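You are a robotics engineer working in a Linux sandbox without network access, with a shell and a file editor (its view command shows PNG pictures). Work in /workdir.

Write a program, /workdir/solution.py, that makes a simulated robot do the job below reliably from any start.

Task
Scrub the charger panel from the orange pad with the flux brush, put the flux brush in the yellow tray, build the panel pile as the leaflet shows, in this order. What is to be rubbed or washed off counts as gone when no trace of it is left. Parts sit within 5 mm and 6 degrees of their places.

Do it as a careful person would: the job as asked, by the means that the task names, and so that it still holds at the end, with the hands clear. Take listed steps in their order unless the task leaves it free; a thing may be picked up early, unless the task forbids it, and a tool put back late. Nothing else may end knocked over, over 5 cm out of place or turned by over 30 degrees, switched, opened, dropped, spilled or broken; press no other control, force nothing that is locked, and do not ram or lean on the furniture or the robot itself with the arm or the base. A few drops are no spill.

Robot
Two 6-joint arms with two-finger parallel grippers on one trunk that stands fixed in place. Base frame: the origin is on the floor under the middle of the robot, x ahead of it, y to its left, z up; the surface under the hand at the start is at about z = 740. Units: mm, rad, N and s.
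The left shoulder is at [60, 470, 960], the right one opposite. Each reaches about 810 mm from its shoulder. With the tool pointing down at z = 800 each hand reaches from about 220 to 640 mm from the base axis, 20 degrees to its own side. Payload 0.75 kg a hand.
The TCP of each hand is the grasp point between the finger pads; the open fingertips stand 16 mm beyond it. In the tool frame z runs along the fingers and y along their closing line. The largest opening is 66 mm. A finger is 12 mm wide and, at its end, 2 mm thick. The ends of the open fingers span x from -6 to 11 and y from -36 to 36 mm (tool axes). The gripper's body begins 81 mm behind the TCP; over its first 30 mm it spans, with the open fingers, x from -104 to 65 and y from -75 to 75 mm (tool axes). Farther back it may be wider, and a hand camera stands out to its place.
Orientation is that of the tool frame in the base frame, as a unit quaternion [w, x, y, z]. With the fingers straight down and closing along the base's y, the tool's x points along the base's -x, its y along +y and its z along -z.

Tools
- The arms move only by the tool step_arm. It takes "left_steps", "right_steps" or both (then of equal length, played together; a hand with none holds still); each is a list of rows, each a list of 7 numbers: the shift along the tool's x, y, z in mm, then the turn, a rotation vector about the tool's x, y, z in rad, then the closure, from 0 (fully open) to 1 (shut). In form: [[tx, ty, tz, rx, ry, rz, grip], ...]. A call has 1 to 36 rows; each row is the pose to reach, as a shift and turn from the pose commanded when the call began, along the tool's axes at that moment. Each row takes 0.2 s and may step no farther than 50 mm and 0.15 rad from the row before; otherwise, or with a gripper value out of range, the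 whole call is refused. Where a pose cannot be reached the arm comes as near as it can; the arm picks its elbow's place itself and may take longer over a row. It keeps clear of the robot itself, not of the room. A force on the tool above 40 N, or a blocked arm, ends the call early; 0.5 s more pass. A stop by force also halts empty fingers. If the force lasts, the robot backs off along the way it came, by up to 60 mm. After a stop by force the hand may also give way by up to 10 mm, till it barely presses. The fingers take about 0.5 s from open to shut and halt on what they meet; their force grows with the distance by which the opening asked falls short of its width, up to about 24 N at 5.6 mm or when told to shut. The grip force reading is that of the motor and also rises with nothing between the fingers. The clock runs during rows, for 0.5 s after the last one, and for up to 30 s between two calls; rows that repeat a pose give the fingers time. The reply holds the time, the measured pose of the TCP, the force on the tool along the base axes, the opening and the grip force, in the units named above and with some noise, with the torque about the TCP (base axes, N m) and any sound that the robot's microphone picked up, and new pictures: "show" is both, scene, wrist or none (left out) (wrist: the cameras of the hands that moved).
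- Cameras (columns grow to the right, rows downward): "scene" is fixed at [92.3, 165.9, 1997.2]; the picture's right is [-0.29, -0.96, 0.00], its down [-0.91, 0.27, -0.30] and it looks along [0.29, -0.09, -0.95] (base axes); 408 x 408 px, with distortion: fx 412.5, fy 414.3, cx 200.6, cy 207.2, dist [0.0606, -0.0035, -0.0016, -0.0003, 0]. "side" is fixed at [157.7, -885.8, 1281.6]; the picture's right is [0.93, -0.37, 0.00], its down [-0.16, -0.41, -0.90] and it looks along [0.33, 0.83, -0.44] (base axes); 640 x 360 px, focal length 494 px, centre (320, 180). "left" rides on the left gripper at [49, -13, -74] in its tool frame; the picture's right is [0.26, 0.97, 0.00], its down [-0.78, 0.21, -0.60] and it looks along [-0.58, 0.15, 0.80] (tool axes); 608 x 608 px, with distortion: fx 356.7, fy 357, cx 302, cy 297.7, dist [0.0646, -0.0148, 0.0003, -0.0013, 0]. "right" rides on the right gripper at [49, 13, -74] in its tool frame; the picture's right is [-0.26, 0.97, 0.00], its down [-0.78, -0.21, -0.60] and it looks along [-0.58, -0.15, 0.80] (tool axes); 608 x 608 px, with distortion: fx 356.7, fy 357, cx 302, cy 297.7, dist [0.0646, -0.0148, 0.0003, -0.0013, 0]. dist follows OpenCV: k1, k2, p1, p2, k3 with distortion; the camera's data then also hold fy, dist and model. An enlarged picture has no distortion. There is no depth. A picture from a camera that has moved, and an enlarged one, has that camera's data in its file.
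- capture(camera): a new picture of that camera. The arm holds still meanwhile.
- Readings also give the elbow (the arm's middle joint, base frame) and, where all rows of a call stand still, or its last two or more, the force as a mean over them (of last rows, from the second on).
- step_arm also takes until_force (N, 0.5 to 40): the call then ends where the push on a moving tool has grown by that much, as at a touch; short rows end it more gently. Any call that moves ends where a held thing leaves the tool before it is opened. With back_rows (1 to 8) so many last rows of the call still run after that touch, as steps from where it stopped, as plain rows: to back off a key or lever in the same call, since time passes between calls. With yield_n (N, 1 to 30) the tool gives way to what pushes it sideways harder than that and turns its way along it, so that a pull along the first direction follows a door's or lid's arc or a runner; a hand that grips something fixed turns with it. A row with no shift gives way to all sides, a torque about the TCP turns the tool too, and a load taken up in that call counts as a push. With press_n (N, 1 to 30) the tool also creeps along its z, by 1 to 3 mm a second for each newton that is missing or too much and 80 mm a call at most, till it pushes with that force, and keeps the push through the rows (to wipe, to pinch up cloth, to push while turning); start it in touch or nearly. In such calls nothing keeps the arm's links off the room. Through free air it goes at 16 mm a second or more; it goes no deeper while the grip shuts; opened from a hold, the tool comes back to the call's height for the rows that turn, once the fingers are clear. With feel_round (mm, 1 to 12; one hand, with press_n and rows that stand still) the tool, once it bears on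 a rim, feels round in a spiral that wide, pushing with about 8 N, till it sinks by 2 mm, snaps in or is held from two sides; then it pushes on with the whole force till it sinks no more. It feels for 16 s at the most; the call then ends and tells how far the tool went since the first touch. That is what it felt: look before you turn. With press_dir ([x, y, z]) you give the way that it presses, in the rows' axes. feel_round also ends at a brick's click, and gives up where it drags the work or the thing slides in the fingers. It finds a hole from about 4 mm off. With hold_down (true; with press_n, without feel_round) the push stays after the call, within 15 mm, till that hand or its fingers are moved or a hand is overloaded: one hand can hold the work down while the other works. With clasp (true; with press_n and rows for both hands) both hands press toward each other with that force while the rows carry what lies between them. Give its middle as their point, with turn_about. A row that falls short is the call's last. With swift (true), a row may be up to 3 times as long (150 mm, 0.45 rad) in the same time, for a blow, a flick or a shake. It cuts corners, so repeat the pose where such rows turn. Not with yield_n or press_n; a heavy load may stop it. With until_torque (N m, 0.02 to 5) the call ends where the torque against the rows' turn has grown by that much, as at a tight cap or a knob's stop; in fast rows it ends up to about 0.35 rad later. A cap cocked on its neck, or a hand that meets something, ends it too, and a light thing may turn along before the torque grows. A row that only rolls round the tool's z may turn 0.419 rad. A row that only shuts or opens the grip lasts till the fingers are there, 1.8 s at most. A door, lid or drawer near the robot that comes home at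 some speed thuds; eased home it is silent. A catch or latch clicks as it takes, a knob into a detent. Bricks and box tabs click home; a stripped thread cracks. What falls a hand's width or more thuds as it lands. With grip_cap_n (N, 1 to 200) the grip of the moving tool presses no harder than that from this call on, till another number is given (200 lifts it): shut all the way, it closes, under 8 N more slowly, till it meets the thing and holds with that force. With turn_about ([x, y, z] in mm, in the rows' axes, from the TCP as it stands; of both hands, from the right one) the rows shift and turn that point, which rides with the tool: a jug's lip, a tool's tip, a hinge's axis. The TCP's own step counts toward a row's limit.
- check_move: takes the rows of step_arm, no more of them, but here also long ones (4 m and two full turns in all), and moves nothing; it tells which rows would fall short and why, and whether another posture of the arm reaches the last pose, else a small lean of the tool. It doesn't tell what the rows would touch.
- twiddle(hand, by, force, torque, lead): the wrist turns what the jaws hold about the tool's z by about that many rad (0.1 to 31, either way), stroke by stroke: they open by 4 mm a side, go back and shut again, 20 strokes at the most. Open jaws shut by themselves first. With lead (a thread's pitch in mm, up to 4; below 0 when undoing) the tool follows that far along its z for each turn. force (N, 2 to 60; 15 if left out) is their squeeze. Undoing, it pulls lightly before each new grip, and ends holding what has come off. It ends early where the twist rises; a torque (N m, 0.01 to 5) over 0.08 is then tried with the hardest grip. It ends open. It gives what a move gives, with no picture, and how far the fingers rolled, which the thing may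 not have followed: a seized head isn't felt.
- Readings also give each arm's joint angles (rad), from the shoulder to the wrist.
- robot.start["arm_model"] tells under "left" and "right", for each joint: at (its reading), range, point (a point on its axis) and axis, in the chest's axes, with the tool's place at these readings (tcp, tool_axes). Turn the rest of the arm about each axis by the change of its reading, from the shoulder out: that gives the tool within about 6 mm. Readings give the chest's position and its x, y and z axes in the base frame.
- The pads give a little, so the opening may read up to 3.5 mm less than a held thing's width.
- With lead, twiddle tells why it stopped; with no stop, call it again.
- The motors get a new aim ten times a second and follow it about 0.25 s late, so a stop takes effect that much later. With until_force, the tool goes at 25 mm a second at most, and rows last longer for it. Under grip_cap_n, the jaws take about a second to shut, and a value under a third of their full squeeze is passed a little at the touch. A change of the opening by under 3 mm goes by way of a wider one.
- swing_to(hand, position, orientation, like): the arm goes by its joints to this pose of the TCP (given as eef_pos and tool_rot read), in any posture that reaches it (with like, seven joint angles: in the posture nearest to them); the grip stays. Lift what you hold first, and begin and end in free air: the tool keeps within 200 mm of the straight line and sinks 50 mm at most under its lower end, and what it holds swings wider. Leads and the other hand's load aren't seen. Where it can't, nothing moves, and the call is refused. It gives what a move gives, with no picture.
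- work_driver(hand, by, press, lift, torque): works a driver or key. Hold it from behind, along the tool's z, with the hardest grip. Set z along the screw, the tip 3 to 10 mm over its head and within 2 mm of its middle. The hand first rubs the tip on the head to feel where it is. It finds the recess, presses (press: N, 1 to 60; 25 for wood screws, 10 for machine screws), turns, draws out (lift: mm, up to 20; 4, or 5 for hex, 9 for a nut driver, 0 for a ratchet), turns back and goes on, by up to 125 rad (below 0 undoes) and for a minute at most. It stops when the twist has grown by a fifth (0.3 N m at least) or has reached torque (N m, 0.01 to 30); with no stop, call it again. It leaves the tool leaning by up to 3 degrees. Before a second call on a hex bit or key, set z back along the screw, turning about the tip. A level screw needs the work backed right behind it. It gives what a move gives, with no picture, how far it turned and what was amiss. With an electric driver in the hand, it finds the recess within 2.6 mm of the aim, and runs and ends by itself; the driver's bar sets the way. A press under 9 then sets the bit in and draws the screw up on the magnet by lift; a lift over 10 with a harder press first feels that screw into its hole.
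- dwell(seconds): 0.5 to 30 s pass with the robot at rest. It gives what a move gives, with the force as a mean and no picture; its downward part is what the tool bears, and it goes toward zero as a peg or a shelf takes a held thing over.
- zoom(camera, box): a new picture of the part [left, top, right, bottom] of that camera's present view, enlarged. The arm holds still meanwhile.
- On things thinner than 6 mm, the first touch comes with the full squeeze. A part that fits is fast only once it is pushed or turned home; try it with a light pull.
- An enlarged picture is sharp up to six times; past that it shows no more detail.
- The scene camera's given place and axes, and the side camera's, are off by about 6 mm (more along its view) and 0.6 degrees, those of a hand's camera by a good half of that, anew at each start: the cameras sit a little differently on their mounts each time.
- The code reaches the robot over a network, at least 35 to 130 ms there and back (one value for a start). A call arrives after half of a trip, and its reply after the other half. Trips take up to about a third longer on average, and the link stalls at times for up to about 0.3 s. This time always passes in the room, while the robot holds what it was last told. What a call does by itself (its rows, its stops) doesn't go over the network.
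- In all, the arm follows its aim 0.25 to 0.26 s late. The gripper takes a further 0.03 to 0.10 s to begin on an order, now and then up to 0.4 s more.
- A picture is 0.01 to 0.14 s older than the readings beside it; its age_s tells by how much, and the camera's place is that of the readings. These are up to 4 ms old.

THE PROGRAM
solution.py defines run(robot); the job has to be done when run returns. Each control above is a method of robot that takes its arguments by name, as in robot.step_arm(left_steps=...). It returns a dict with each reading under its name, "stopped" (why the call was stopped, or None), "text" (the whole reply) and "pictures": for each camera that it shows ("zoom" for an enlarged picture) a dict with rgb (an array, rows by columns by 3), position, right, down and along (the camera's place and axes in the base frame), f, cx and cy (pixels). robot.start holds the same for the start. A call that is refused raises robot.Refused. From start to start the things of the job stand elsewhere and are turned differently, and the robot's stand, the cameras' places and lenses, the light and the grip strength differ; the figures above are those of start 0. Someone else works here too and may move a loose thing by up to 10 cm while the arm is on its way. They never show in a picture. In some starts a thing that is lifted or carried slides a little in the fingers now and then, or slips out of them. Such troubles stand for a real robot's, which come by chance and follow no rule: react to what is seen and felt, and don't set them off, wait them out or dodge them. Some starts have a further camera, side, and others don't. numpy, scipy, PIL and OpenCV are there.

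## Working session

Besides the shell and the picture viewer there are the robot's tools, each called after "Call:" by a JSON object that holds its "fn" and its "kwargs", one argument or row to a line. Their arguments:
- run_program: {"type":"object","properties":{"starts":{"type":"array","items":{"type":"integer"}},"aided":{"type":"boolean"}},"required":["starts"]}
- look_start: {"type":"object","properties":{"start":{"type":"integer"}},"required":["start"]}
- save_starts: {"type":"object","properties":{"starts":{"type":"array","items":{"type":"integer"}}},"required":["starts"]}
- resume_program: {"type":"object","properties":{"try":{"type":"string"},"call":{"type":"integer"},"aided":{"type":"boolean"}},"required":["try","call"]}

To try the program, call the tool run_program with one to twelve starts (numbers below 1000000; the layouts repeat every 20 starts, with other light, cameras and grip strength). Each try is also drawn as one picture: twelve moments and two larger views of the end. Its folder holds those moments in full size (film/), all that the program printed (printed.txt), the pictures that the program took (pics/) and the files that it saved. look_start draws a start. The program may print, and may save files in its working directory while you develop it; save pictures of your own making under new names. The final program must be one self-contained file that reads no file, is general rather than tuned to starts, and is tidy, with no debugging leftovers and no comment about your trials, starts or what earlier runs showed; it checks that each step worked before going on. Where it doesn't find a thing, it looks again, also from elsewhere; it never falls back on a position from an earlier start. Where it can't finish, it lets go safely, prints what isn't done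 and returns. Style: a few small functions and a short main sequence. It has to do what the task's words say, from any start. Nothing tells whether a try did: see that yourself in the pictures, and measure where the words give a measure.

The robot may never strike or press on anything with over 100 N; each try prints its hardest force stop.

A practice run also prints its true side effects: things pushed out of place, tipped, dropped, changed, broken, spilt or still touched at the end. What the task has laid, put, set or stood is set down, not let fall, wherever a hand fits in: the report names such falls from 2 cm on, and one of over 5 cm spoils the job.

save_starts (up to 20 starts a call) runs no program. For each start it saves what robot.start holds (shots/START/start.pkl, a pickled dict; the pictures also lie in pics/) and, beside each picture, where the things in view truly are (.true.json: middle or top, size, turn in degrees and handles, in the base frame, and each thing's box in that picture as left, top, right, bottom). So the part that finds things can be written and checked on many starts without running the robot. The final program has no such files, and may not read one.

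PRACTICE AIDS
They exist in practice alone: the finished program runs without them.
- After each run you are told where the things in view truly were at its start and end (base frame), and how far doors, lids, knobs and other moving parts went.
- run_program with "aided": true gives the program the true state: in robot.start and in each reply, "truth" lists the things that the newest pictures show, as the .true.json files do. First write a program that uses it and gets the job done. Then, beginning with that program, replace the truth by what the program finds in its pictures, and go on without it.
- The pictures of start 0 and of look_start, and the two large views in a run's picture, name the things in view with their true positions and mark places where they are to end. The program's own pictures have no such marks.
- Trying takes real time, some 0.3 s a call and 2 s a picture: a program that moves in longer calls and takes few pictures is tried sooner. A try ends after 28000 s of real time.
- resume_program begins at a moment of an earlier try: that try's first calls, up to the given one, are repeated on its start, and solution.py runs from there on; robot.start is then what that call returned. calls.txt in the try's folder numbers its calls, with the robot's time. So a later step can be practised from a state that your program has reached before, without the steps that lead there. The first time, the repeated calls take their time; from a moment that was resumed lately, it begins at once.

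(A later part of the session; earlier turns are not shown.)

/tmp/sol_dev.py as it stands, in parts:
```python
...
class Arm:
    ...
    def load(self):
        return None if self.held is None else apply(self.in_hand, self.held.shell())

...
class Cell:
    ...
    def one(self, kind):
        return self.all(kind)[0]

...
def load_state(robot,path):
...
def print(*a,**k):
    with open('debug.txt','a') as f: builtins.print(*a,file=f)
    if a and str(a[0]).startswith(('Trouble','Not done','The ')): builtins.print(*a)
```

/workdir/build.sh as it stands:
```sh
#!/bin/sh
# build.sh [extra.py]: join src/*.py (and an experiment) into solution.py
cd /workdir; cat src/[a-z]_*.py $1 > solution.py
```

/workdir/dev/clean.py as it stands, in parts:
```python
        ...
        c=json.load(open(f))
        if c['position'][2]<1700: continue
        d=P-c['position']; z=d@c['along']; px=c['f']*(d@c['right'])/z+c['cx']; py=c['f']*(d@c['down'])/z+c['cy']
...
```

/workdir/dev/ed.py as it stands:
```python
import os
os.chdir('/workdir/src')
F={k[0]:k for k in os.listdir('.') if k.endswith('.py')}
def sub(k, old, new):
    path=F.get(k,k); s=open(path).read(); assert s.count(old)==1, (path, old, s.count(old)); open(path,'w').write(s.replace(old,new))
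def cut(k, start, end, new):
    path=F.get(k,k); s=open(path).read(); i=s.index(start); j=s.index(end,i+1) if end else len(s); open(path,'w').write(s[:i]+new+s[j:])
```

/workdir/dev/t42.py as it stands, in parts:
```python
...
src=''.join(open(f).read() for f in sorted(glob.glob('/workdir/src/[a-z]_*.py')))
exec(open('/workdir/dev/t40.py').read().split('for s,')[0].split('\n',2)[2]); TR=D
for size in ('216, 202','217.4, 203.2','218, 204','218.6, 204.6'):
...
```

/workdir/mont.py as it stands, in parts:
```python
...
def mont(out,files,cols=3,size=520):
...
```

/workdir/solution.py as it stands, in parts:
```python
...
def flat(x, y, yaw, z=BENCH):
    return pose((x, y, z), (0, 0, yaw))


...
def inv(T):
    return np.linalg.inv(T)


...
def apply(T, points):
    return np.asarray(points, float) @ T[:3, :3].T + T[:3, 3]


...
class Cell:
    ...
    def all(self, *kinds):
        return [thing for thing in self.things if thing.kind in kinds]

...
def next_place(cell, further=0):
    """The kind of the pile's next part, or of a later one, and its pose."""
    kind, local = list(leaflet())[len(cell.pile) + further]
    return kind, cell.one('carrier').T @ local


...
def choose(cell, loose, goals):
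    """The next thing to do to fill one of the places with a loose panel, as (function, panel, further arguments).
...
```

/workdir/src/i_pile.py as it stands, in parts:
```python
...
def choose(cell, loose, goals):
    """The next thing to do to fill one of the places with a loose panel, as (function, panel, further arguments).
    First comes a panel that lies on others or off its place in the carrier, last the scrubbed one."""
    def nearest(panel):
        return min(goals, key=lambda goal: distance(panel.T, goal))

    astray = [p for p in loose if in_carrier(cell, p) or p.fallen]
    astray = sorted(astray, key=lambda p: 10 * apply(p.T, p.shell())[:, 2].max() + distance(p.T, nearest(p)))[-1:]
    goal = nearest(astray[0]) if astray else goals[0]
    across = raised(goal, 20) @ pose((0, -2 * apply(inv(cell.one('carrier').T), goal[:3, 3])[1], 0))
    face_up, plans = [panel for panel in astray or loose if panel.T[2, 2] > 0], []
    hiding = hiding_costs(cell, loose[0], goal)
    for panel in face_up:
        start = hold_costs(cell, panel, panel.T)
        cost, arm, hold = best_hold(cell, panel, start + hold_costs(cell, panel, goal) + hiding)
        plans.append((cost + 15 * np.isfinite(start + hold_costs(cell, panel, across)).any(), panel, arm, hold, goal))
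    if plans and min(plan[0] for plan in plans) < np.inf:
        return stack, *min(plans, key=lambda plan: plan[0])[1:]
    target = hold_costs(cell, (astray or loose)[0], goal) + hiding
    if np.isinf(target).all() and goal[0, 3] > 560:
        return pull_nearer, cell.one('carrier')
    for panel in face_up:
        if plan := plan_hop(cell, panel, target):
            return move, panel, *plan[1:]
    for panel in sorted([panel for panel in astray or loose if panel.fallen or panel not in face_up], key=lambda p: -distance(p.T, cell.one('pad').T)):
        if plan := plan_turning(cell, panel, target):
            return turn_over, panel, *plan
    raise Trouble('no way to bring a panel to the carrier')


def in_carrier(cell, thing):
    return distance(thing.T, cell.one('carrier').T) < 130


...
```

View /tmp/clean.png

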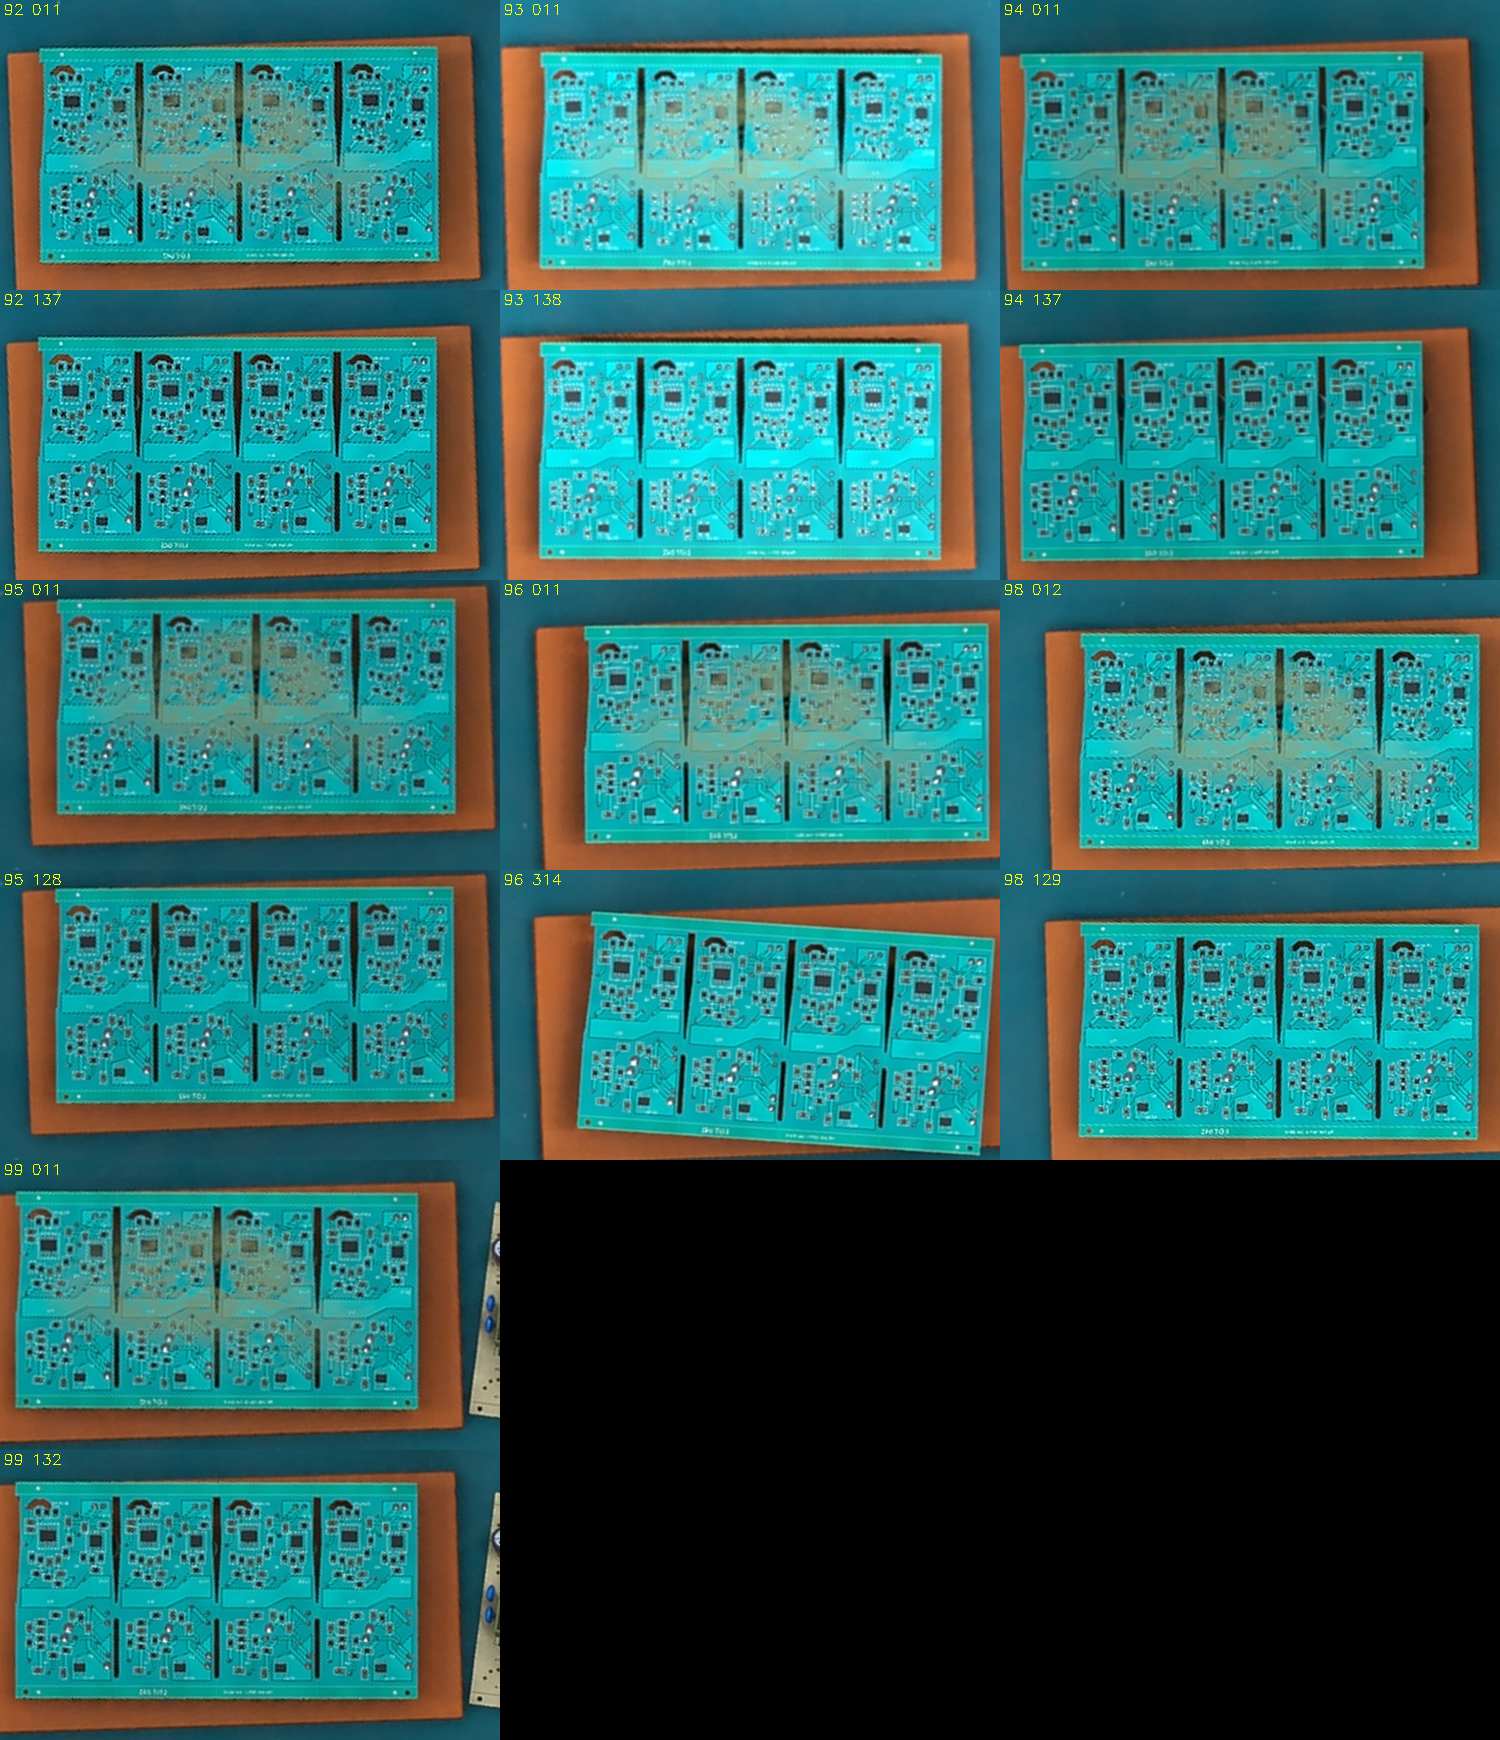

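```bash
cd /workdir && python - <<'E'
import glob,json,numpy as np,cv2,sys
sys.path.insert(0,'.'); from mont import mont
fs=sorted(glob.glob('runs/054_start97/pics/*_zoom.json'),key=lambda f:int(f.split('/')[-1].split('_')[0]))
u,v=np.meshgrid(np.arange(-450,500,2.5),np.arange(150,720,2.5)); P=np.dstack([v[::-1],u[:,::-1],np.full(u.shape,752.)])
out=[]
for f in fs:
    c=json.load(open(f)); n=int(f.split('/')[-1].split('_')[0])
    if c['position'][2]<1700 or n<165: continue
    d=P-c['position']; z=d@c['along']; px=c['f']*(d@c['right'])/z+c['cx']; py=c['f']*(d@c['down'])/z+c['cy']
    im=cv2.imread(f[:-4]+'png')
    cover=((px>0)&(py>0)&(px<im.shape[1])&(py<im.shape[0])).mean()
    if cover<0.6: continue
    w=cv2.remap(im,px.astype('f4'),py.astype('f4'),cv2.INTER_CUBIC); cv2.putText(w,str(n),(3,14),0,0.5,(0,255,255),1); out.append(w)
print(len(out),len(fs))
mont('/tmp/o97.png',out[:20],4,380)
E
```

```text
7 86
```

View /tmp/o97.png

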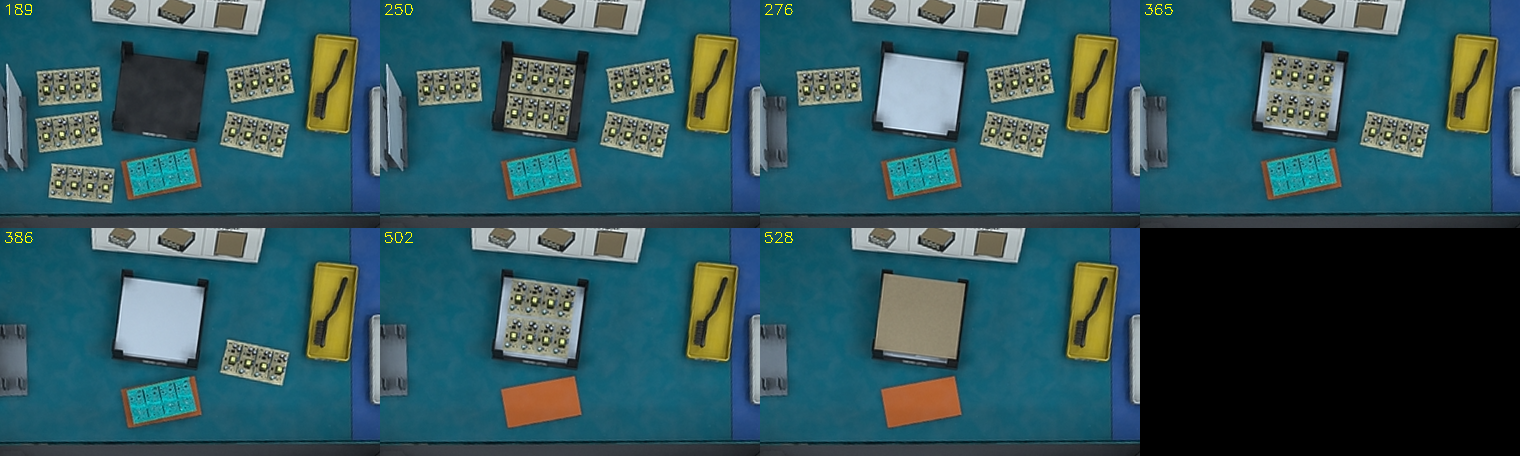

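```bash
cd /workdir && python - <<'E'
import glob,json,numpy as np,cv2,sys
sys.path.insert(0,'.'); from mont import mont
fs=sorted(glob.glob('runs/054_start97/pics/*.json'),key=lambda f:int(f.split('/')[-1].split('_')[0]))
out=[f[:-4]+'png' for f in fs if 386<int(f.split('/')[-1].split('_')[0])<=502]
print(len(out))
mont('/tmp/o97.png',out[:48],8,230)
E
```

```text
32
```

View /tmp/o97.png

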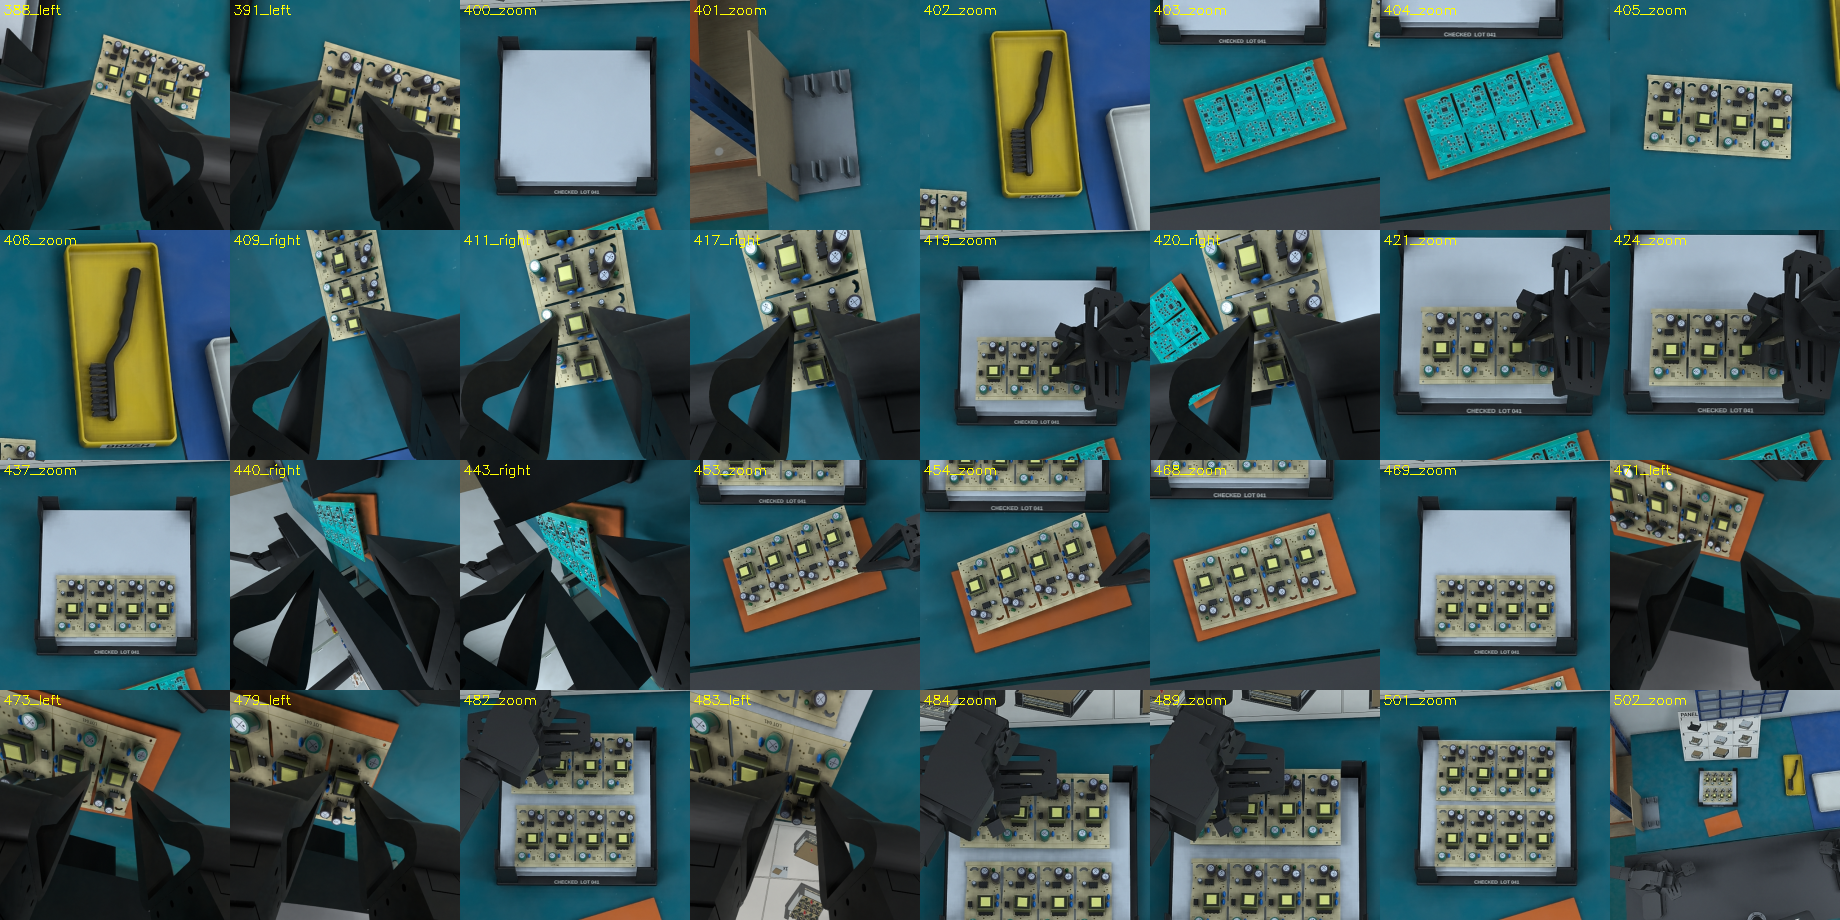

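```bash
cd /workdir && cp -r src keep/src_054 && python - <<'E'
import sys; sys.path.insert(0,'/workdir/dev')
from ed import *
sub('i','''    """The next thing to do to fill one of the places with a loose panel, as (function, panel, further arguments).
    First comes a panel that lies on others or off its place in the carrier, last the scrubbed one."""''',
'''    """The next thing to do to fill the first open place with a loose panel, as (function, panel, further arguments).
    First comes a panel that lies on others or off its place in the carrier, last the scrubbed one.
    Two that are both off their places in the carrier each go to the nearer one."""''')
sub('i',"goal = nearest(astray[0]) if astray else goals[0]","goal = nearest(astray[0]) if sum(in_carrier(cell, p) for p in loose) > 1 else goals[0]")
E
./build.sh dev/debug.py; sed -n 1,25p dev/t17.py | cut -c1-190
```

```text
from world import *
import time
def dry(n):
    c=world(n); t0=time.time(); out=[]
    panel=[p for p in c.all('panel') if p.T[2,2]<0][0]; brush=c.one('brush')
    S.SAY=lambda *a: out.append(' '.join(str(np.round(x,1)) if not isinstance(x,str) else x for x in a))
    def fake_move(cell,thing,arm,hold,T): out.append('HOP'); thing.T=T
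    def fake_take(cell,arm,thing,hold): arm.hold=hold
    S.take=fake_take; S.move=fake_move
    plans=[best_brushing(c,c.other(g),panel,head_holds()) for g in c.arms]
    out.append(str([(round(p[0],1),p[1] and round(p[1].cost/5/DEG),p[1] and round(p[1].G[2,1]),round(p[2]/DEG),round(p[3]/DEG)) for p in plans]).replace('np.float64',''))
    out.append(f'[{time.time()-t0:.0f}s]')
    try:
        giver=take_brush(c,np.minimum(tray_costs(c),40)+[[p[0]] for p in plans]+[np.inf if hold.G[0, 2] < -0.15 else 0 for hold in holds(brush)]); taker=c.other(giver); _,hold,*stance=plans[
        M=meeting(c,brush,[(giver,giver.hold),(taker,hold)])
        out.append(f'[{time.time()-t0:.0f}s]')
        set_q(c,giver,inverse(giver.hand,raised(brush.T@giver.hold.G,35))); giver.held=brush; giver.in_hand=inv(giver.hold.G); giver.opening=0
        qg=inverse(giver.hand,M@giver.hold.G); out.append(f'r{len(giver.route(qg))}'); set_q(c,giver,qg); brush.T=M
        taker.opening=34
        qt=inverse(taker.hand,backed(M@hold.G,70)); out.append(f'r{len(taker.route(qt))}')
        qt=inverse(taker.hand,M@hold.G); out.append(f'gap{taker.clearance(qt,c.blocks(taker,[brush]))[0]:.0f}'); set_q(c,taker,qt)
        out.append(f'{qg.round(1)} {qt.round(1)}')
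        giver.held=None; taker.held=brush; taker.in_hand=inv(hold.G); taker.opening=0; giver.opening=27
        set_q(c,giver,inverse(giver.hand,backed(M@giver.hold.G,70))); out.append(f'r{len(giver.route(PARKED))}'); set_q(c,giver,PARKED)
        out.append(f'r{len(taker.route(inverse(taker.hand,raised(brushing(panel,[(-42,4)],hold.G,*stance)[0],30))))}')
```

```bash
cd /workdir && cat > dev/t30.py <<'E'
"""choose() after a slip: which panel goes to which place"""
import sys; sys.path.insert(0,'/workdir')
import os; os.makedirs('/tmp/t30',exist_ok=True); os.chdir('/tmp/t30')
from solution import *
import builtins
class R:
    Refused=Exception
    def __init__(s): s.start={}
for run in ('053_start87','053_start107','050_start62','050_start74'):
    for case in ('bench near','in carrier near','in carrier middle'):
        c=load_state(R(),f'/workdir/runs/{run}/state7.pkl')
        loose=[p for p in c.all('panel') if p not in c.pile]; places=[next_place(c,k)[1] for k in (0,1)]
        p=[p for p in loose if p.T[2,2]>0][0]; p.fallen=True
        if case=='in carrier near': p.T=places[1]@flat(5,8,0.1,0)
        if case=='in carrier middle': p.T=places[1]@flat(-4,40,-0.2,0)
        a=choose(c,loose,places)
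        builtins.print(run,case,a[0].__name__,a[1] is p,a[2].hand,apply(inv(c.one('carrier').T),a[4][:3,3]).round())
E
python dev/t30.py && python dev/final.py && python -c "import solution" && diff keep/solution_054.py solution.py
```

```text
053_start87 bench near stack True left [-0. 46. 46.]
053_start87 in carrier near stack True right [-0. 46. 46.]
053_start87 in carrier middle stack True right [-0. 46. 46.]
053_start107 bench near stack True left [-0. 46. 46.]
053_start107 in carrier near stack True right [-0. 46. 46.]
053_start107 in carrier middle stack True right [-0. 46. 46.]
050_start62 bench near stack True right [ 0. 46. 46.]
050_start62 in carrier near stack True left [ 0. 46. 46.]
050_start62 in carrier middle stack True left [ 0. 46. 46.]
050_start74 bench near move True left [-233.  153.   -0.]
050_start74 in carrier near stack True left [ 0. 46. 46.]
050_start74 in carrier middle stack True left [ 0. 46. 46.]
unused def run
undefined set()
2045 lines, longest 154
1868,1869c1868,1870
<     """The next thing to do to fill one of the places with a loose panel, as (function, panel, further arguments).
<     First comes a panel that lies on others or off its place in the carrier, last the scrubbed one."""
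---
>     """The next thing to do to fill the first open place with a loose panel, as (function, panel, further arguments).
>     First comes a panel that lies on others or off its place in the carrier, last the scrubbed one.
>     Two that are both off their places in the carrier each go to the nearer one."""
1875c1876
<     goal = nearest(astray[0]) if astray else goals[0]
---
>     goal = nearest(astray[0]) if sum(in_carrier(cell, p) for p in loose) > 1 else goals[0]
```

Call:
{"fn": "run_program", "kwargs": {
  "starts": [97,100,101,102,103,104,105,106]
}}

```text
start 97: the program ran to its end; ended at 863 s after 501 calls; force stops 0; side effects: none; picture: runs/055_start97/film.png
truly, at the start (base frame, mm): flux brush middle [259.0, -151.0, 747.0], turned 92.0 degrees; charger panel middle [297.0, 93.0, 754.0], turned 102.0 degrees; yellow tray top [520.0, -338.0, 744.0], turned -96.0 degrees; panel carrier middle [493.0, 96.0, 778.0], turned -98.0 degrees; charger panel middle [396.0, -145.0, 749.0], turned -102.0 degrees; charger panel middle [533.0, -159.0, 749.0], turned -81.0 degrees; separator sheet middle [406.0, 442.0, 838.0], turned 1.0 degrees; charger panel middle [275.0, 295.0, 749.0], turned -95.0 degrees; charger panel middle [406.0, 327.0, 749.0], turned -83.0 degrees; separator sheet middle [405.0, 482.0, 838.0], turned 1.0 degrees; charger panel middle [522.0, 325.0, 749.0], turned -86.0 degrees; cardboard cover middle [404.0, 525.0, 838.0], turned 1.0 degrees; orange pad middle [297.0, 93.0, 742.0], turned -80.0 degrees
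truly, at the end (base frame, mm): flux brush middle [524.0, -336.0, 751.0], turned 173.0 degrees; charger panel middle [448.0, 100.0, 796.0], turned -98.0 degrees; yellow tray top [520.0, -338.0, 744.0], turned -96.0 degrees; panel carrier middle [493.0, 96.0, 778.0], turned -98.0 degrees; charger panel middle [539.0, 90.0, 796.0], turned -98.0 degrees; charger panel middle [449.0, 101.0, 775.0], turned -98.0 degrees; separator sheet middle [493.0, 95.0, 765.0], turned -98.0 degrees; charger panel middle [539.0, 91.0, 755.0], turned -98.0 degrees; charger panel middle [449.0, 101.0, 755.0], turned -98.0 degrees; separator sheet middle [492.0, 95.0, 785.0], turned -98.0 degrees; charger panel middle [539.0, 89.0, 775.0], turned -98.0 degrees; cardboard cover middle [493.0, 96.0, 807.0], turned -98.0 degrees
truly, parts that move: bottom left small parts cabinet drawer slides from 0 (shut) to 125 (open) mm: 0 at the start, 0 to 0 on the way, 0 at the end; bottom third small parts cabinet drawer slides from 0 (shut) to 125 (open) mm: 0 at the start, 0 to 0 on the way, 0 at the end; bottom right small parts cabinet drawer slides from 0 (shut) to 125 (open) mm: 0 at the start, 0 to 0 on the way, 0 at the end; third right small parts cabinet drawer slides from 0 (shut) to 125 (open) mm: 0 at the start, 0 to 0 on the way, 0 at the end
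Trouble: the fingers did not get down beside the panel.
The panel is scrubbed, the brush lies in the tray and the pile is built.

start 100: the program ran to its end; ended at 1106 s after 582 calls; force stops 0; side effects: none; picture: runs/055_start100/film.png
truly, at the start (base frame, mm): flux brush middle [371.0, -242.0, 747.0], turned 96.0 degrees; charger panel middle [389.0, 37.0, 754.0], turned 95.0 degrees; yellow tray top [584.0, -382.0, 744.0], turned -83.0 degrees; panel carrier middle [575.0, 34.0, 778.0], turned -89.0 degrees; charger panel middle [477.0, -185.0, 749.0], turned 85.0 degrees; charger panel middle [608.0, -192.0, 749.0], turned -86.0 degrees; separator sheet middle [588.0, 379.0, 838.0], turned -2.0 degrees; charger panel middle [375.0, 246.0, 749.0], turned 67.0 degrees; charger panel middle [509.0, 246.0, 749.0], turned -88.0 degrees; separator sheet middle [589.0, 419.0, 838.0], turned -2.0 degrees; charger panel middle [647.0, 260.0, 749.0], turned -106.0 degrees; cardboard cover middle [591.0, 462.0, 838.0], turned -2.0 degrees; orange pad middle [389.0, 37.0, 742.0], turned -87.0 degrees; yellow tray middle [584.0, -382.0, 750.0], turned -83.0 degrees
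truly, at the end (base frame, mm): flux brush middle [584.0, -381.0, 751.0], turned -174.0 degrees; charger panel middle [529.0, 32.0, 796.0], turned -89.0 degrees; yellow tray top [584.0, -382.0, 744.0], turned -83.0 degrees; panel carrier middle [575.0, 34.0, 778.0], turned -89.0 degrees; charger panel middle [622.0, 35.0, 796.0], turned -87.0 degrees; charger panel middle [528.0, 34.0, 775.0], turned -89.0 degrees; separator sheet middle [575.0, 34.0, 765.0], turned -89.0 degrees; charger panel middle [621.0, 37.0, 775.0], turned -88.0 degrees; charger panel middle [621.0, 37.0, 755.0], turned -88.0 degrees; separator sheet middle [574.0, 34.0, 785.0], turned -89.0 degrees; charger panel middle [528.0, 32.0, 755.0], turned -88.0 degrees; cardboard cover middle [574.0, 34.0, 807.0], turned -89.0 degrees
truly, parts that move: bottom right small parts cabinet drawer slides from 0 (shut) to 125 (open) mm: 0 at the start, 0 to 0 on the way, 0 at the end; bottom left small parts cabinet drawer slides from 0 (shut) to 125 (open) mm: 0 at the start, 0 to 0 on the way, 0 at the end; bottom second small parts cabinet drawer slides from 0 (shut) to 125 (open) mm: 0 at the start, 0 to 0 on the way, 0 at the end
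Trouble: the panel is not where it was.
Trouble: the panel has slipped out of the fingers.
Trouble: the left arm stopped: stopped in row 7 (left hand): the held thing left the tool; the commanded pose is now the measured one.
The panel is scrubbed, the brush lies in the tray and the pile is built.

start 101: the program ran to its end; ended at 990 s after 548 calls; force stops 0; side effects: none; picture: runs/055_start101/film.png
truly, at the start (base frame, mm): flux brush middle [367.0, -262.0, 747.0], turned 90.0 degrees; charger panel middle [370.0, 33.0, 754.0], turned 90.0 degrees; yellow tray top [600.0, -374.0, 744.0], turned -76.0 degrees; panel carrier middle [598.0, 46.0, 778.0], turned -88.0 degrees; charger panel middle [486.0, -175.0, 749.0], turned -93.0 degrees; charger panel middle [625.0, -176.0, 749.0], turned 76.0 degrees; separator sheet middle [573.0, 388.0, 838.0], turned -10.0 degrees; charger panel middle [373.0, 265.0, 749.0], turned -84.0 degrees; charger panel middle [503.0, 265.0, 749.0], turned -89.0 degrees; separator sheet middle [580.0, 427.0, 838.0], turned -10.0 degrees; charger panel middle [641.0, 265.0, 749.0], turned -87.0 degrees; cardboard cover middle [588.0, 470.0, 838.0], turned -10.0 degrees; orange pad middle [370.0, 33.0, 742.0], turned -92.0 degrees; yellow tray middle [600.0, -374.0, 750.0], turned -76.0 degrees
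truly, at the end (base frame, mm): flux brush middle [601.0, -375.0, 751.0], turned -168.0 degrees; charger panel middle [552.0, 45.0, 796.0], turned -88.0 degrees; yellow tray top [600.0, -374.0, 744.0], turned -76.0 degrees; panel carrier middle [598.0, 46.0, 778.0], turned -88.0 degrees; charger panel middle [551.0, 47.0, 775.0], turned -88.0 degrees; charger panel middle [644.0, 46.0, 796.0], turned -88.0 degrees; separator sheet middle [596.0, 47.0, 765.0], turned -89.0 degrees; charger panel middle [643.0, 46.0, 775.0], turned -89.0 degrees; charger panel middle [644.0, 48.0, 755.0], turned -88.0 degrees; separator sheet middle [596.0, 47.0, 785.0], turned -88.0 degrees; charger panel middle [553.0, 45.0, 755.0], turned -88.0 degrees; cardboard cover middle [596.0, 46.0, 807.0], turned 92.0 degrees
truly, parts that move: bottom right small parts cabinet drawer slides from 0 (shut) to 125 (open) mm: 0 at the start, 0 to 0 on the way, 0 at the end; bottom third small parts cabinet drawer slides from 0 (shut) to 125 (open) mm: 0 at the start, 0 to 0 on the way, 0 at the end; bottom left small parts cabinet drawer slides from 0 (shut) to 125 (open) mm: 0 at the start, 0 to 0 on the way, 0 at the end
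The panel is scrubbed, the brush lies in the tray and the pile is built.

start 102: the program ran to its end; ended at 839 s after 484 calls; force stops 0; side effects: none; picture: runs/055_start102/film.png
truly, at the start (base frame, mm): flux brush middle [251.0, -192.0, 747.0], turned 90.0 degrees; charger panel middle [286.0, 70.0, 754.0], turned 94.0 degrees; yellow tray top [493.0, -335.0, 744.0], turned -90.0 degrees; panel carrier middle [480.0, 93.0, 778.0], turned -96.0 degrees; charger panel middle [390.0, -156.0, 749.0], turned -88.0 degrees; charger panel middle [563.0, -167.0, 749.0], turned -85.0 degrees; separator sheet middle [547.0, 447.0, 838.0], turned 5.0 degrees; charger panel middle [275.0, 306.0, 749.0], turned -102.0 degrees; charger panel middle [419.0, 322.0, 749.0], turned -104.0 degrees; separator sheet middle [544.0, 487.0, 838.0], turned 5.0 degrees; charger panel middle [565.0, 318.0, 749.0], turned -82.0 degrees; cardboard cover middle [540.0, 530.0, 838.0], turned 5.0 degrees; yellow tray middle [493.0, -335.0, 750.0], turned -90.0 degrees; orange pad middle [286.0, 70.0, 742.0], turned -88.0 degrees; bottom right small parts cabinet drawer middle [815.0, -196.0, 1079.0], slid to 0.0 (shut 0.0, open 125.0); bottom third small parts cabinet drawer middle [815.0, -99.0, 1079.0], slid to 0.0 (shut 0.0, open 125.0)
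truly, at the end (base frame, mm): flux brush middle [495.0, -334.0, 751.0], turned 177.0 degrees; charger panel middle [434.0, 99.0, 796.0], turned -96.0 degrees; yellow tray top [493.0, -335.0, 744.0], turned -90.0 degrees; panel carrier middle [480.0, 93.0, 778.0], turned -96.0 degrees; charger panel middle [433.0, 99.0, 775.0], turned -96.0 degrees; charger panel middle [526.0, 90.0, 796.0], turned -96.0 degrees; separator sheet middle [479.0, 94.0, 765.0], turned 84.0 degrees; charger panel middle [526.0, 88.0, 755.0], turned -96.0 degrees; charger panel middle [434.0, 98.0, 755.0], turned -96.0 degrees; separator sheet middle [479.0, 94.0, 785.0], turned -96.0 degrees; charger panel middle [525.0, 88.0, 775.0], turned -96.0 degrees; cardboard cover middle [478.0, 93.0, 807.0], turned -96.0 degrees
truly, parts that move: bottom right small parts cabinet drawer slides from 0 (shut) to 125 (open) mm: 0 at the start, 0 to 0 on the way, 0 at the end; bottom third small parts cabinet drawer slides from 0 (shut) to 125 (open) mm: 0 at the start, 0 to 0 on the way, 0 at the end; third right small parts cabinet drawer slides from 0 (shut) to 125 (open) mm: 0 at the start, 0 to 0 on the way, 0 at the end; bottom left small parts cabinet drawer slides from 0 (shut) to 125 (open) mm: 0 at the start, 0 to 0 on the way, 0 at the end; third left small parts cabinet drawer slides from 0 (shut) to 125 (open) mm: 0 at the start, 0 to 0 on the way, 0 at the end; bottom second small parts cabinet drawer slides from 0 (shut) to 125 (open) mm: 0 at the start, 0 to 0 on the way, 0 at the end
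The panel is scrubbed, the brush lies in the tray and the pile is built.

start 103: the program ran to its end; ended at 1110 s after 599 calls; force stops 0; side effects: none; picture: runs/055_start103/film.png
truly, at the start (base frame, mm): flux brush middle [369.0, -303.0, 747.0], turned 103.0 degrees; charger panel middle [385.0, -81.0, 754.0], turned 88.0 degrees; yellow tray top [621.0, -478.0, 744.0], turned -74.0 degrees; panel carrier middle [584.0, -54.0, 778.0], turned -90.0 degrees; charger panel middle [520.0, -286.0, 749.0], turned -93.0 degrees; charger panel middle [660.0, -270.0, 749.0], turned -74.0 degrees; separator sheet middle [469.0, 282.0, 838.0], turned -1.0 degrees; charger panel middle [374.0, 152.0, 749.0], turned -106.0 degrees; charger panel middle [514.0, 173.0, 749.0], turned -91.0 degrees; separator sheet middle [470.0, 322.0, 838.0], turned -1.0 degrees; charger panel middle [686.0, 168.0, 749.0], turned -100.0 degrees; cardboard cover middle [470.0, 366.0, 838.0], turned -1.0 degrees; orange pad middle [385.0, -81.0, 742.0], turned -94.0 degrees; sheet holder middle [470.0, 326.0, 762.0], turned -91.0 degrees
truly, at the end (base frame, mm): flux brush middle [629.0, -479.0, 751.0], turned -165.0 degrees; charger panel middle [540.0, -53.0, 796.0], turned -90.0 degrees; yellow tray top [621.0, -478.0, 744.0], turned -74.0 degrees; panel carrier middle [584.0, -54.0, 778.0], turned -90.0 degrees; charger panel middle [537.0, -52.0, 755.0], turned -90.0 degrees; charger panel middle [630.0, -53.0, 755.0], turned -89.0 degrees; separator sheet middle [583.0, -53.0, 765.0], turned -91.0 degrees; charger panel middle [629.0, -53.0, 775.0], turned -90.0 degrees; charger panel middle [629.0, -55.0, 796.0], turned -91.0 degrees;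 separator sheet middle [583.0, -54.0, 785.0], turned -91.0 degrees; charger panel middle [539.0, -53.0, 775.0], turned -91.0 degrees; cardboard cover middle [583.0, -54.0, 807.0], turned -90.0 degrees
truly, parts that move: bottom right small parts cabinet drawer slides from 0 (shut) to 125 (open) mm: 0 at the start, 0 to 0 on the way, 0 at the end; bottom third small parts cabinet drawer slides from 0 (shut) to 125 (open) mm: 0 at the start, 0 to 0 on the way, 0 at the end; bottom second small parts cabinet drawer slides from 0 (shut) to 125 (open) mm: 0 at the start, 0 to 0 on the way, 0 at the end; bottom left small parts cabinet drawer slides from 0 (shut) to 125 (open) mm: 0 at the start, 0 to 0 on the way, 0 at the end
Trouble: the panel is not where it was.
The panel is scrubbed, the brush lies in the tray and the pile is built.

start 104: the program ran to its end; ended at 744 s after 404 calls; force stops 0; side effects: none; picture: runs/055_start104/film.png
truly, at the start (base frame, mm): flux brush middle [226.0, -330.0, 747.0], turned 79.0 degrees; charger panel middle [233.0, 0.0, 754.0], turned 92.0 degrees; yellow tray top [492.0, -427.0, 744.0], turned -102.0 degrees; panel carrier middle [418.0, 0.0, 778.0], turned -87.0 degrees; charger panel middle [347.0, -233.0, 749.0], turned -90.0 degrees; charger panel middle [470.0, -229.0, 749.0], turned -85.0 degrees; separator sheet middle [323.0, 335.0, 838.0], turned 7.0 degrees; charger panel middle [249.0, 193.0, 749.0], turned -92.0 degrees; charger panel middle [353.0, 215.0, 749.0], turned -89.0 degrees; separator sheet middle [318.0, 375.0, 838.0], turned 7.0 degrees; charger panel middle [599.0, 207.0, 749.0], turned -168.0 degrees; cardboard cover middle [313.0, 418.0, 838.0], turned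 7.0 degrees; orange pad middle [233.0, 0.0, 742.0], turned -90.0 degrees; sheet holder middle [318.0, 379.0, 762.0], turned -83.0 degrees
truly, at the end (base frame, mm): flux brush middle [493.0, -426.0, 751.0], turned 168.0 degrees; charger panel middle [233.0, 0.0, 754.0], turned 92.0 degrees; yellow tray top [492.0, -427.0, 744.0], turned -102.0 degrees; panel carrier middle [418.0, 0.0, 778.0], turned -87.0 degrees; charger panel middle [464.0, 3.0, 775.0], turned -86.0 degrees; charger panel middle [374.0, -1.0, 775.0], turned -87.0 degrees; separator sheet middle [419.0, -1.0, 765.0], turned -87.0 degrees; charger panel middle [372.0, -4.0, 755.0], turned -87.0 degrees; charger panel middle [463.0, 2.0, 755.0], turned -86.0 degrees; separator sheet middle [424.0, -2.0, 800.0], turned -84.0 degrees; charger panel middle [599.0, 207.0, 749.0], turned -168.0 degrees; cardboard cover middle [313.0, 418.0, 838.0], turned 7.0 degrees; sheet holder middle [318.0, 379.0, 762.0], turned -83.0 degrees
truly, parts that move: bottom left small parts cabinet drawer slides from 0 (shut) to 125 (open) mm: 0 at the start, 0 to 0 on the way, 0 at the end; third left small parts cabinet drawer slides from 0 (shut) to 125 (open) mm: 0 at the start, 0 to 0 on the way, 0 at the end; bottom third small parts cabinet drawer slides from 0 (shut) to 125 (open) mm: 0 at the start, 0 to 0 on the way, 0 at the end; bottom right small parts cabinet drawer slides from 0 (shut) to 125 (open) mm: 0 at the start, 0 to 0 on the way, 0 at the end; bottom second small parts cabinet drawer slides from 0 (shut) to 125 (open) mm: 0 at the start, 0 to 0 on the way, 0 at the end
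Trouble: the panel is not where it was.
Trouble: the separator is not where it was.
Trouble: the separator does not lie in its place.
Trouble: the separator is not where it was.
Trouble: the separator is not where it was.
Trouble: the separator is not where it was.
Not done: laying the second separator; laying the top panels; laying the cover; checking that all has stayed in its place

start 105: the program ran to its end; ended at 672 s after 345 calls; force stops 0; side effects: none; picture: runs/055_start105/film.png
truly, at the start (base frame, mm): flux brush middle [257.0, -167.0, 747.0], turned 90.0 degrees; charger panel middle [290.0, 104.0, 754.0], turned 79.0 degrees; yellow tray top [465.0, -352.0, 744.0], turned -88.0 degrees; panel carrier middle [500.0, 104.0, 778.0], turned -93.0 degrees; charger panel middle [374.0, -134.0, 749.0], turned -100.0 degrees; charger panel middle [525.0, -119.0, 749.0], turned -101.0 degrees; separator sheet middle [503.0, 449.0, 838.0], turned 4.0 degrees; charger panel middle [279.0, 440.0, 749.0], turned -85.0 degrees; charger panel middle [415.0, 331.0, 749.0], turned -92.0 degrees; separator sheet middle [500.0, 489.0, 838.0], turned 4.0 degrees; charger panel middle [541.0, 324.0, 749.0], turned -93.0 degrees; cardboard cover middle [497.0, 533.0, 838.0], turned 4.0 degrees; orange pad middle [290.0, 104.0, 742.0], turned -103.0 degrees; yellow tray middle [465.0, -352.0, 750.0], turned -88.0 degrees; sheet holder middle [500.0, 493.0, 762.0], turned -86.0 degrees
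truly, at the end (base frame, mm): flux brush middle [466.0, -352.0, 751.0], turned -179.0 degrees; charger panel middle [290.0, 103.0, 754.0], turned 79.0 degrees; yellow tray top [465.0, -352.0, 744.0], turned -88.0 degrees; panel carrier middle [500.0, 104.0, 778.0], turned -93.0 degrees; charger panel middle [374.0, -134.0, 749.0], turned -100.0 degrees; charger panel middle [525.0, -119.0, 749.0], turned -101.0 degrees; separator sheet middle [513.0, 89.0, 791.0], turned -106.0 degrees; charger panel middle [251.0, 491.0, 749.0], turned -85.0 degrees; charger panel middle [452.0, 108.0, 755.0], turned -93.0 degrees; separator sheet middle [500.0, 489.0, 838.0], turned 4.0 degrees; charger panel middle [544.0, 100.0, 755.0], turned -94.0 degrees; cardboard cover middle [497.0, 533.0, 838.0], turned 4.0 degrees
truly, parts that move: bottom third small parts cabinet drawer slides from 0 (shut) to 125 (open) mm: 0 at the start, 0 to 0 on the way, 0 at the end; bottom right small parts cabinet drawer slides from 0 (shut) to 125 (open) mm: 0 at the start, 0 to 0 on the way, 0 at the end; bottom left small parts cabinet drawer slides from 0 (shut) to 125 (open) mm: 0 at the start, 0 to 0 on the way, 0 at the end; bottom second small parts cabinet drawer slides from 0 (shut) to 125 (open) mm: 0 at the start, 0 to 0 on the way, 0 at the end; third left small parts cabinet drawer slides from 0 (shut) to 125 (open) mm: 0 at the start, 0 to 0 on the way, 0 at the end
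Trouble: the panel is not where it was.
Trouble: the carrier is not where it was.
Trouble: the separator is not where it was.
Trouble: the separator is not where it was.
Trouble: the separator is not where it was.
Trouble: the separator is not where it was.
Not done: laying the first separator; laying the middle panels; laying the second separator; laying the top panels; laying the cover; checking that all has stayed in its place

start 106: the program ran to its end; ended at 1199 s after 597 calls; force stops 0; side effects: none; picture: runs/055_start106/film.png
truly, at the start (base frame, mm): flux brush middle [357.0, -217.0, 747.0], turned 90.0 degrees; charger panel middle [389.0, 27.0, 754.0], turned 87.0 degrees; yellow tray top [496.0, -392.0, 744.0], turned -93.0 degrees; panel carrier middle [589.0, 41.0, 778.0], turned 104.0 degrees; charger panel middle [460.0, -189.0, 749.0], turned -82.0 degrees; charger panel middle [645.0, -213.0, 749.0], turned -79.0 degrees; separator sheet middle [473.0, 387.0, 838.0], turned 1.0 degrees; charger panel middle [375.0, 223.0, 749.0], turned -92.0 degrees; charger panel middle [509.0, 273.0, 749.0], turned -94.0 degrees; separator sheet middle [472.0, 427.0, 838.0], turned 1.0 degrees; charger panel middle [637.0, 277.0, 749.0], turned -94.0 degrees; cardboard cover middle [471.0, 471.0, 838.0], turned 1.0 degrees; orange pad middle [389.0, 27.0, 742.0], turned -95.0 degrees
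truly, at the end (base frame, mm): flux brush middle [496.0, -391.0, 751.0], turned 176.0 degrees; charger panel middle [633.0, 52.0, 796.0], turned 104.0 degrees; yellow tray top [496.0, -392.0, 744.0], turned -93.0 degrees; panel carrier middle [589.0, 41.0, 778.0], turned 104.0 degrees; charger panel middle [544.0, 31.0, 775.0], turned 103.0 degrees; charger panel middle [632.0, 50.0, 775.0], turned 104.0 degrees; separator sheet middle [589.0, 41.0, 765.0], turned -77.0 degrees; charger panel middle [633.0, 52.0, 755.0], turned 104.0 degrees; charger panel middle [546.0, 28.0, 755.0], turned 105.0 degrees; separator sheet middle [588.0, 41.0, 785.0], turned -76.0 degrees; charger panel middle [545.0, 27.0, 796.0], turned 104.0 degrees; cardboard cover middle [588.0, 40.0, 807.0], turned -76.0 degrees
truly, parts that move: bottom right small parts cabinet drawer slides from 0 (shut) to 125 (open) mm: 0 at the start, 0 to 0 on the way, 0 at the end; bottom third small parts cabinet drawer slides from 0 (shut) to 125 (open) mm: 0 at the start, 0 to 0 on the way, 0 at the end; bottom left small parts cabinet drawer slides from 0 (shut) to 125 (open) mm: 0 at the start, 0 to 0 on the way, 0 at the end
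The panel is scrubbed, the brush lies in the tray and the pile is built.
```

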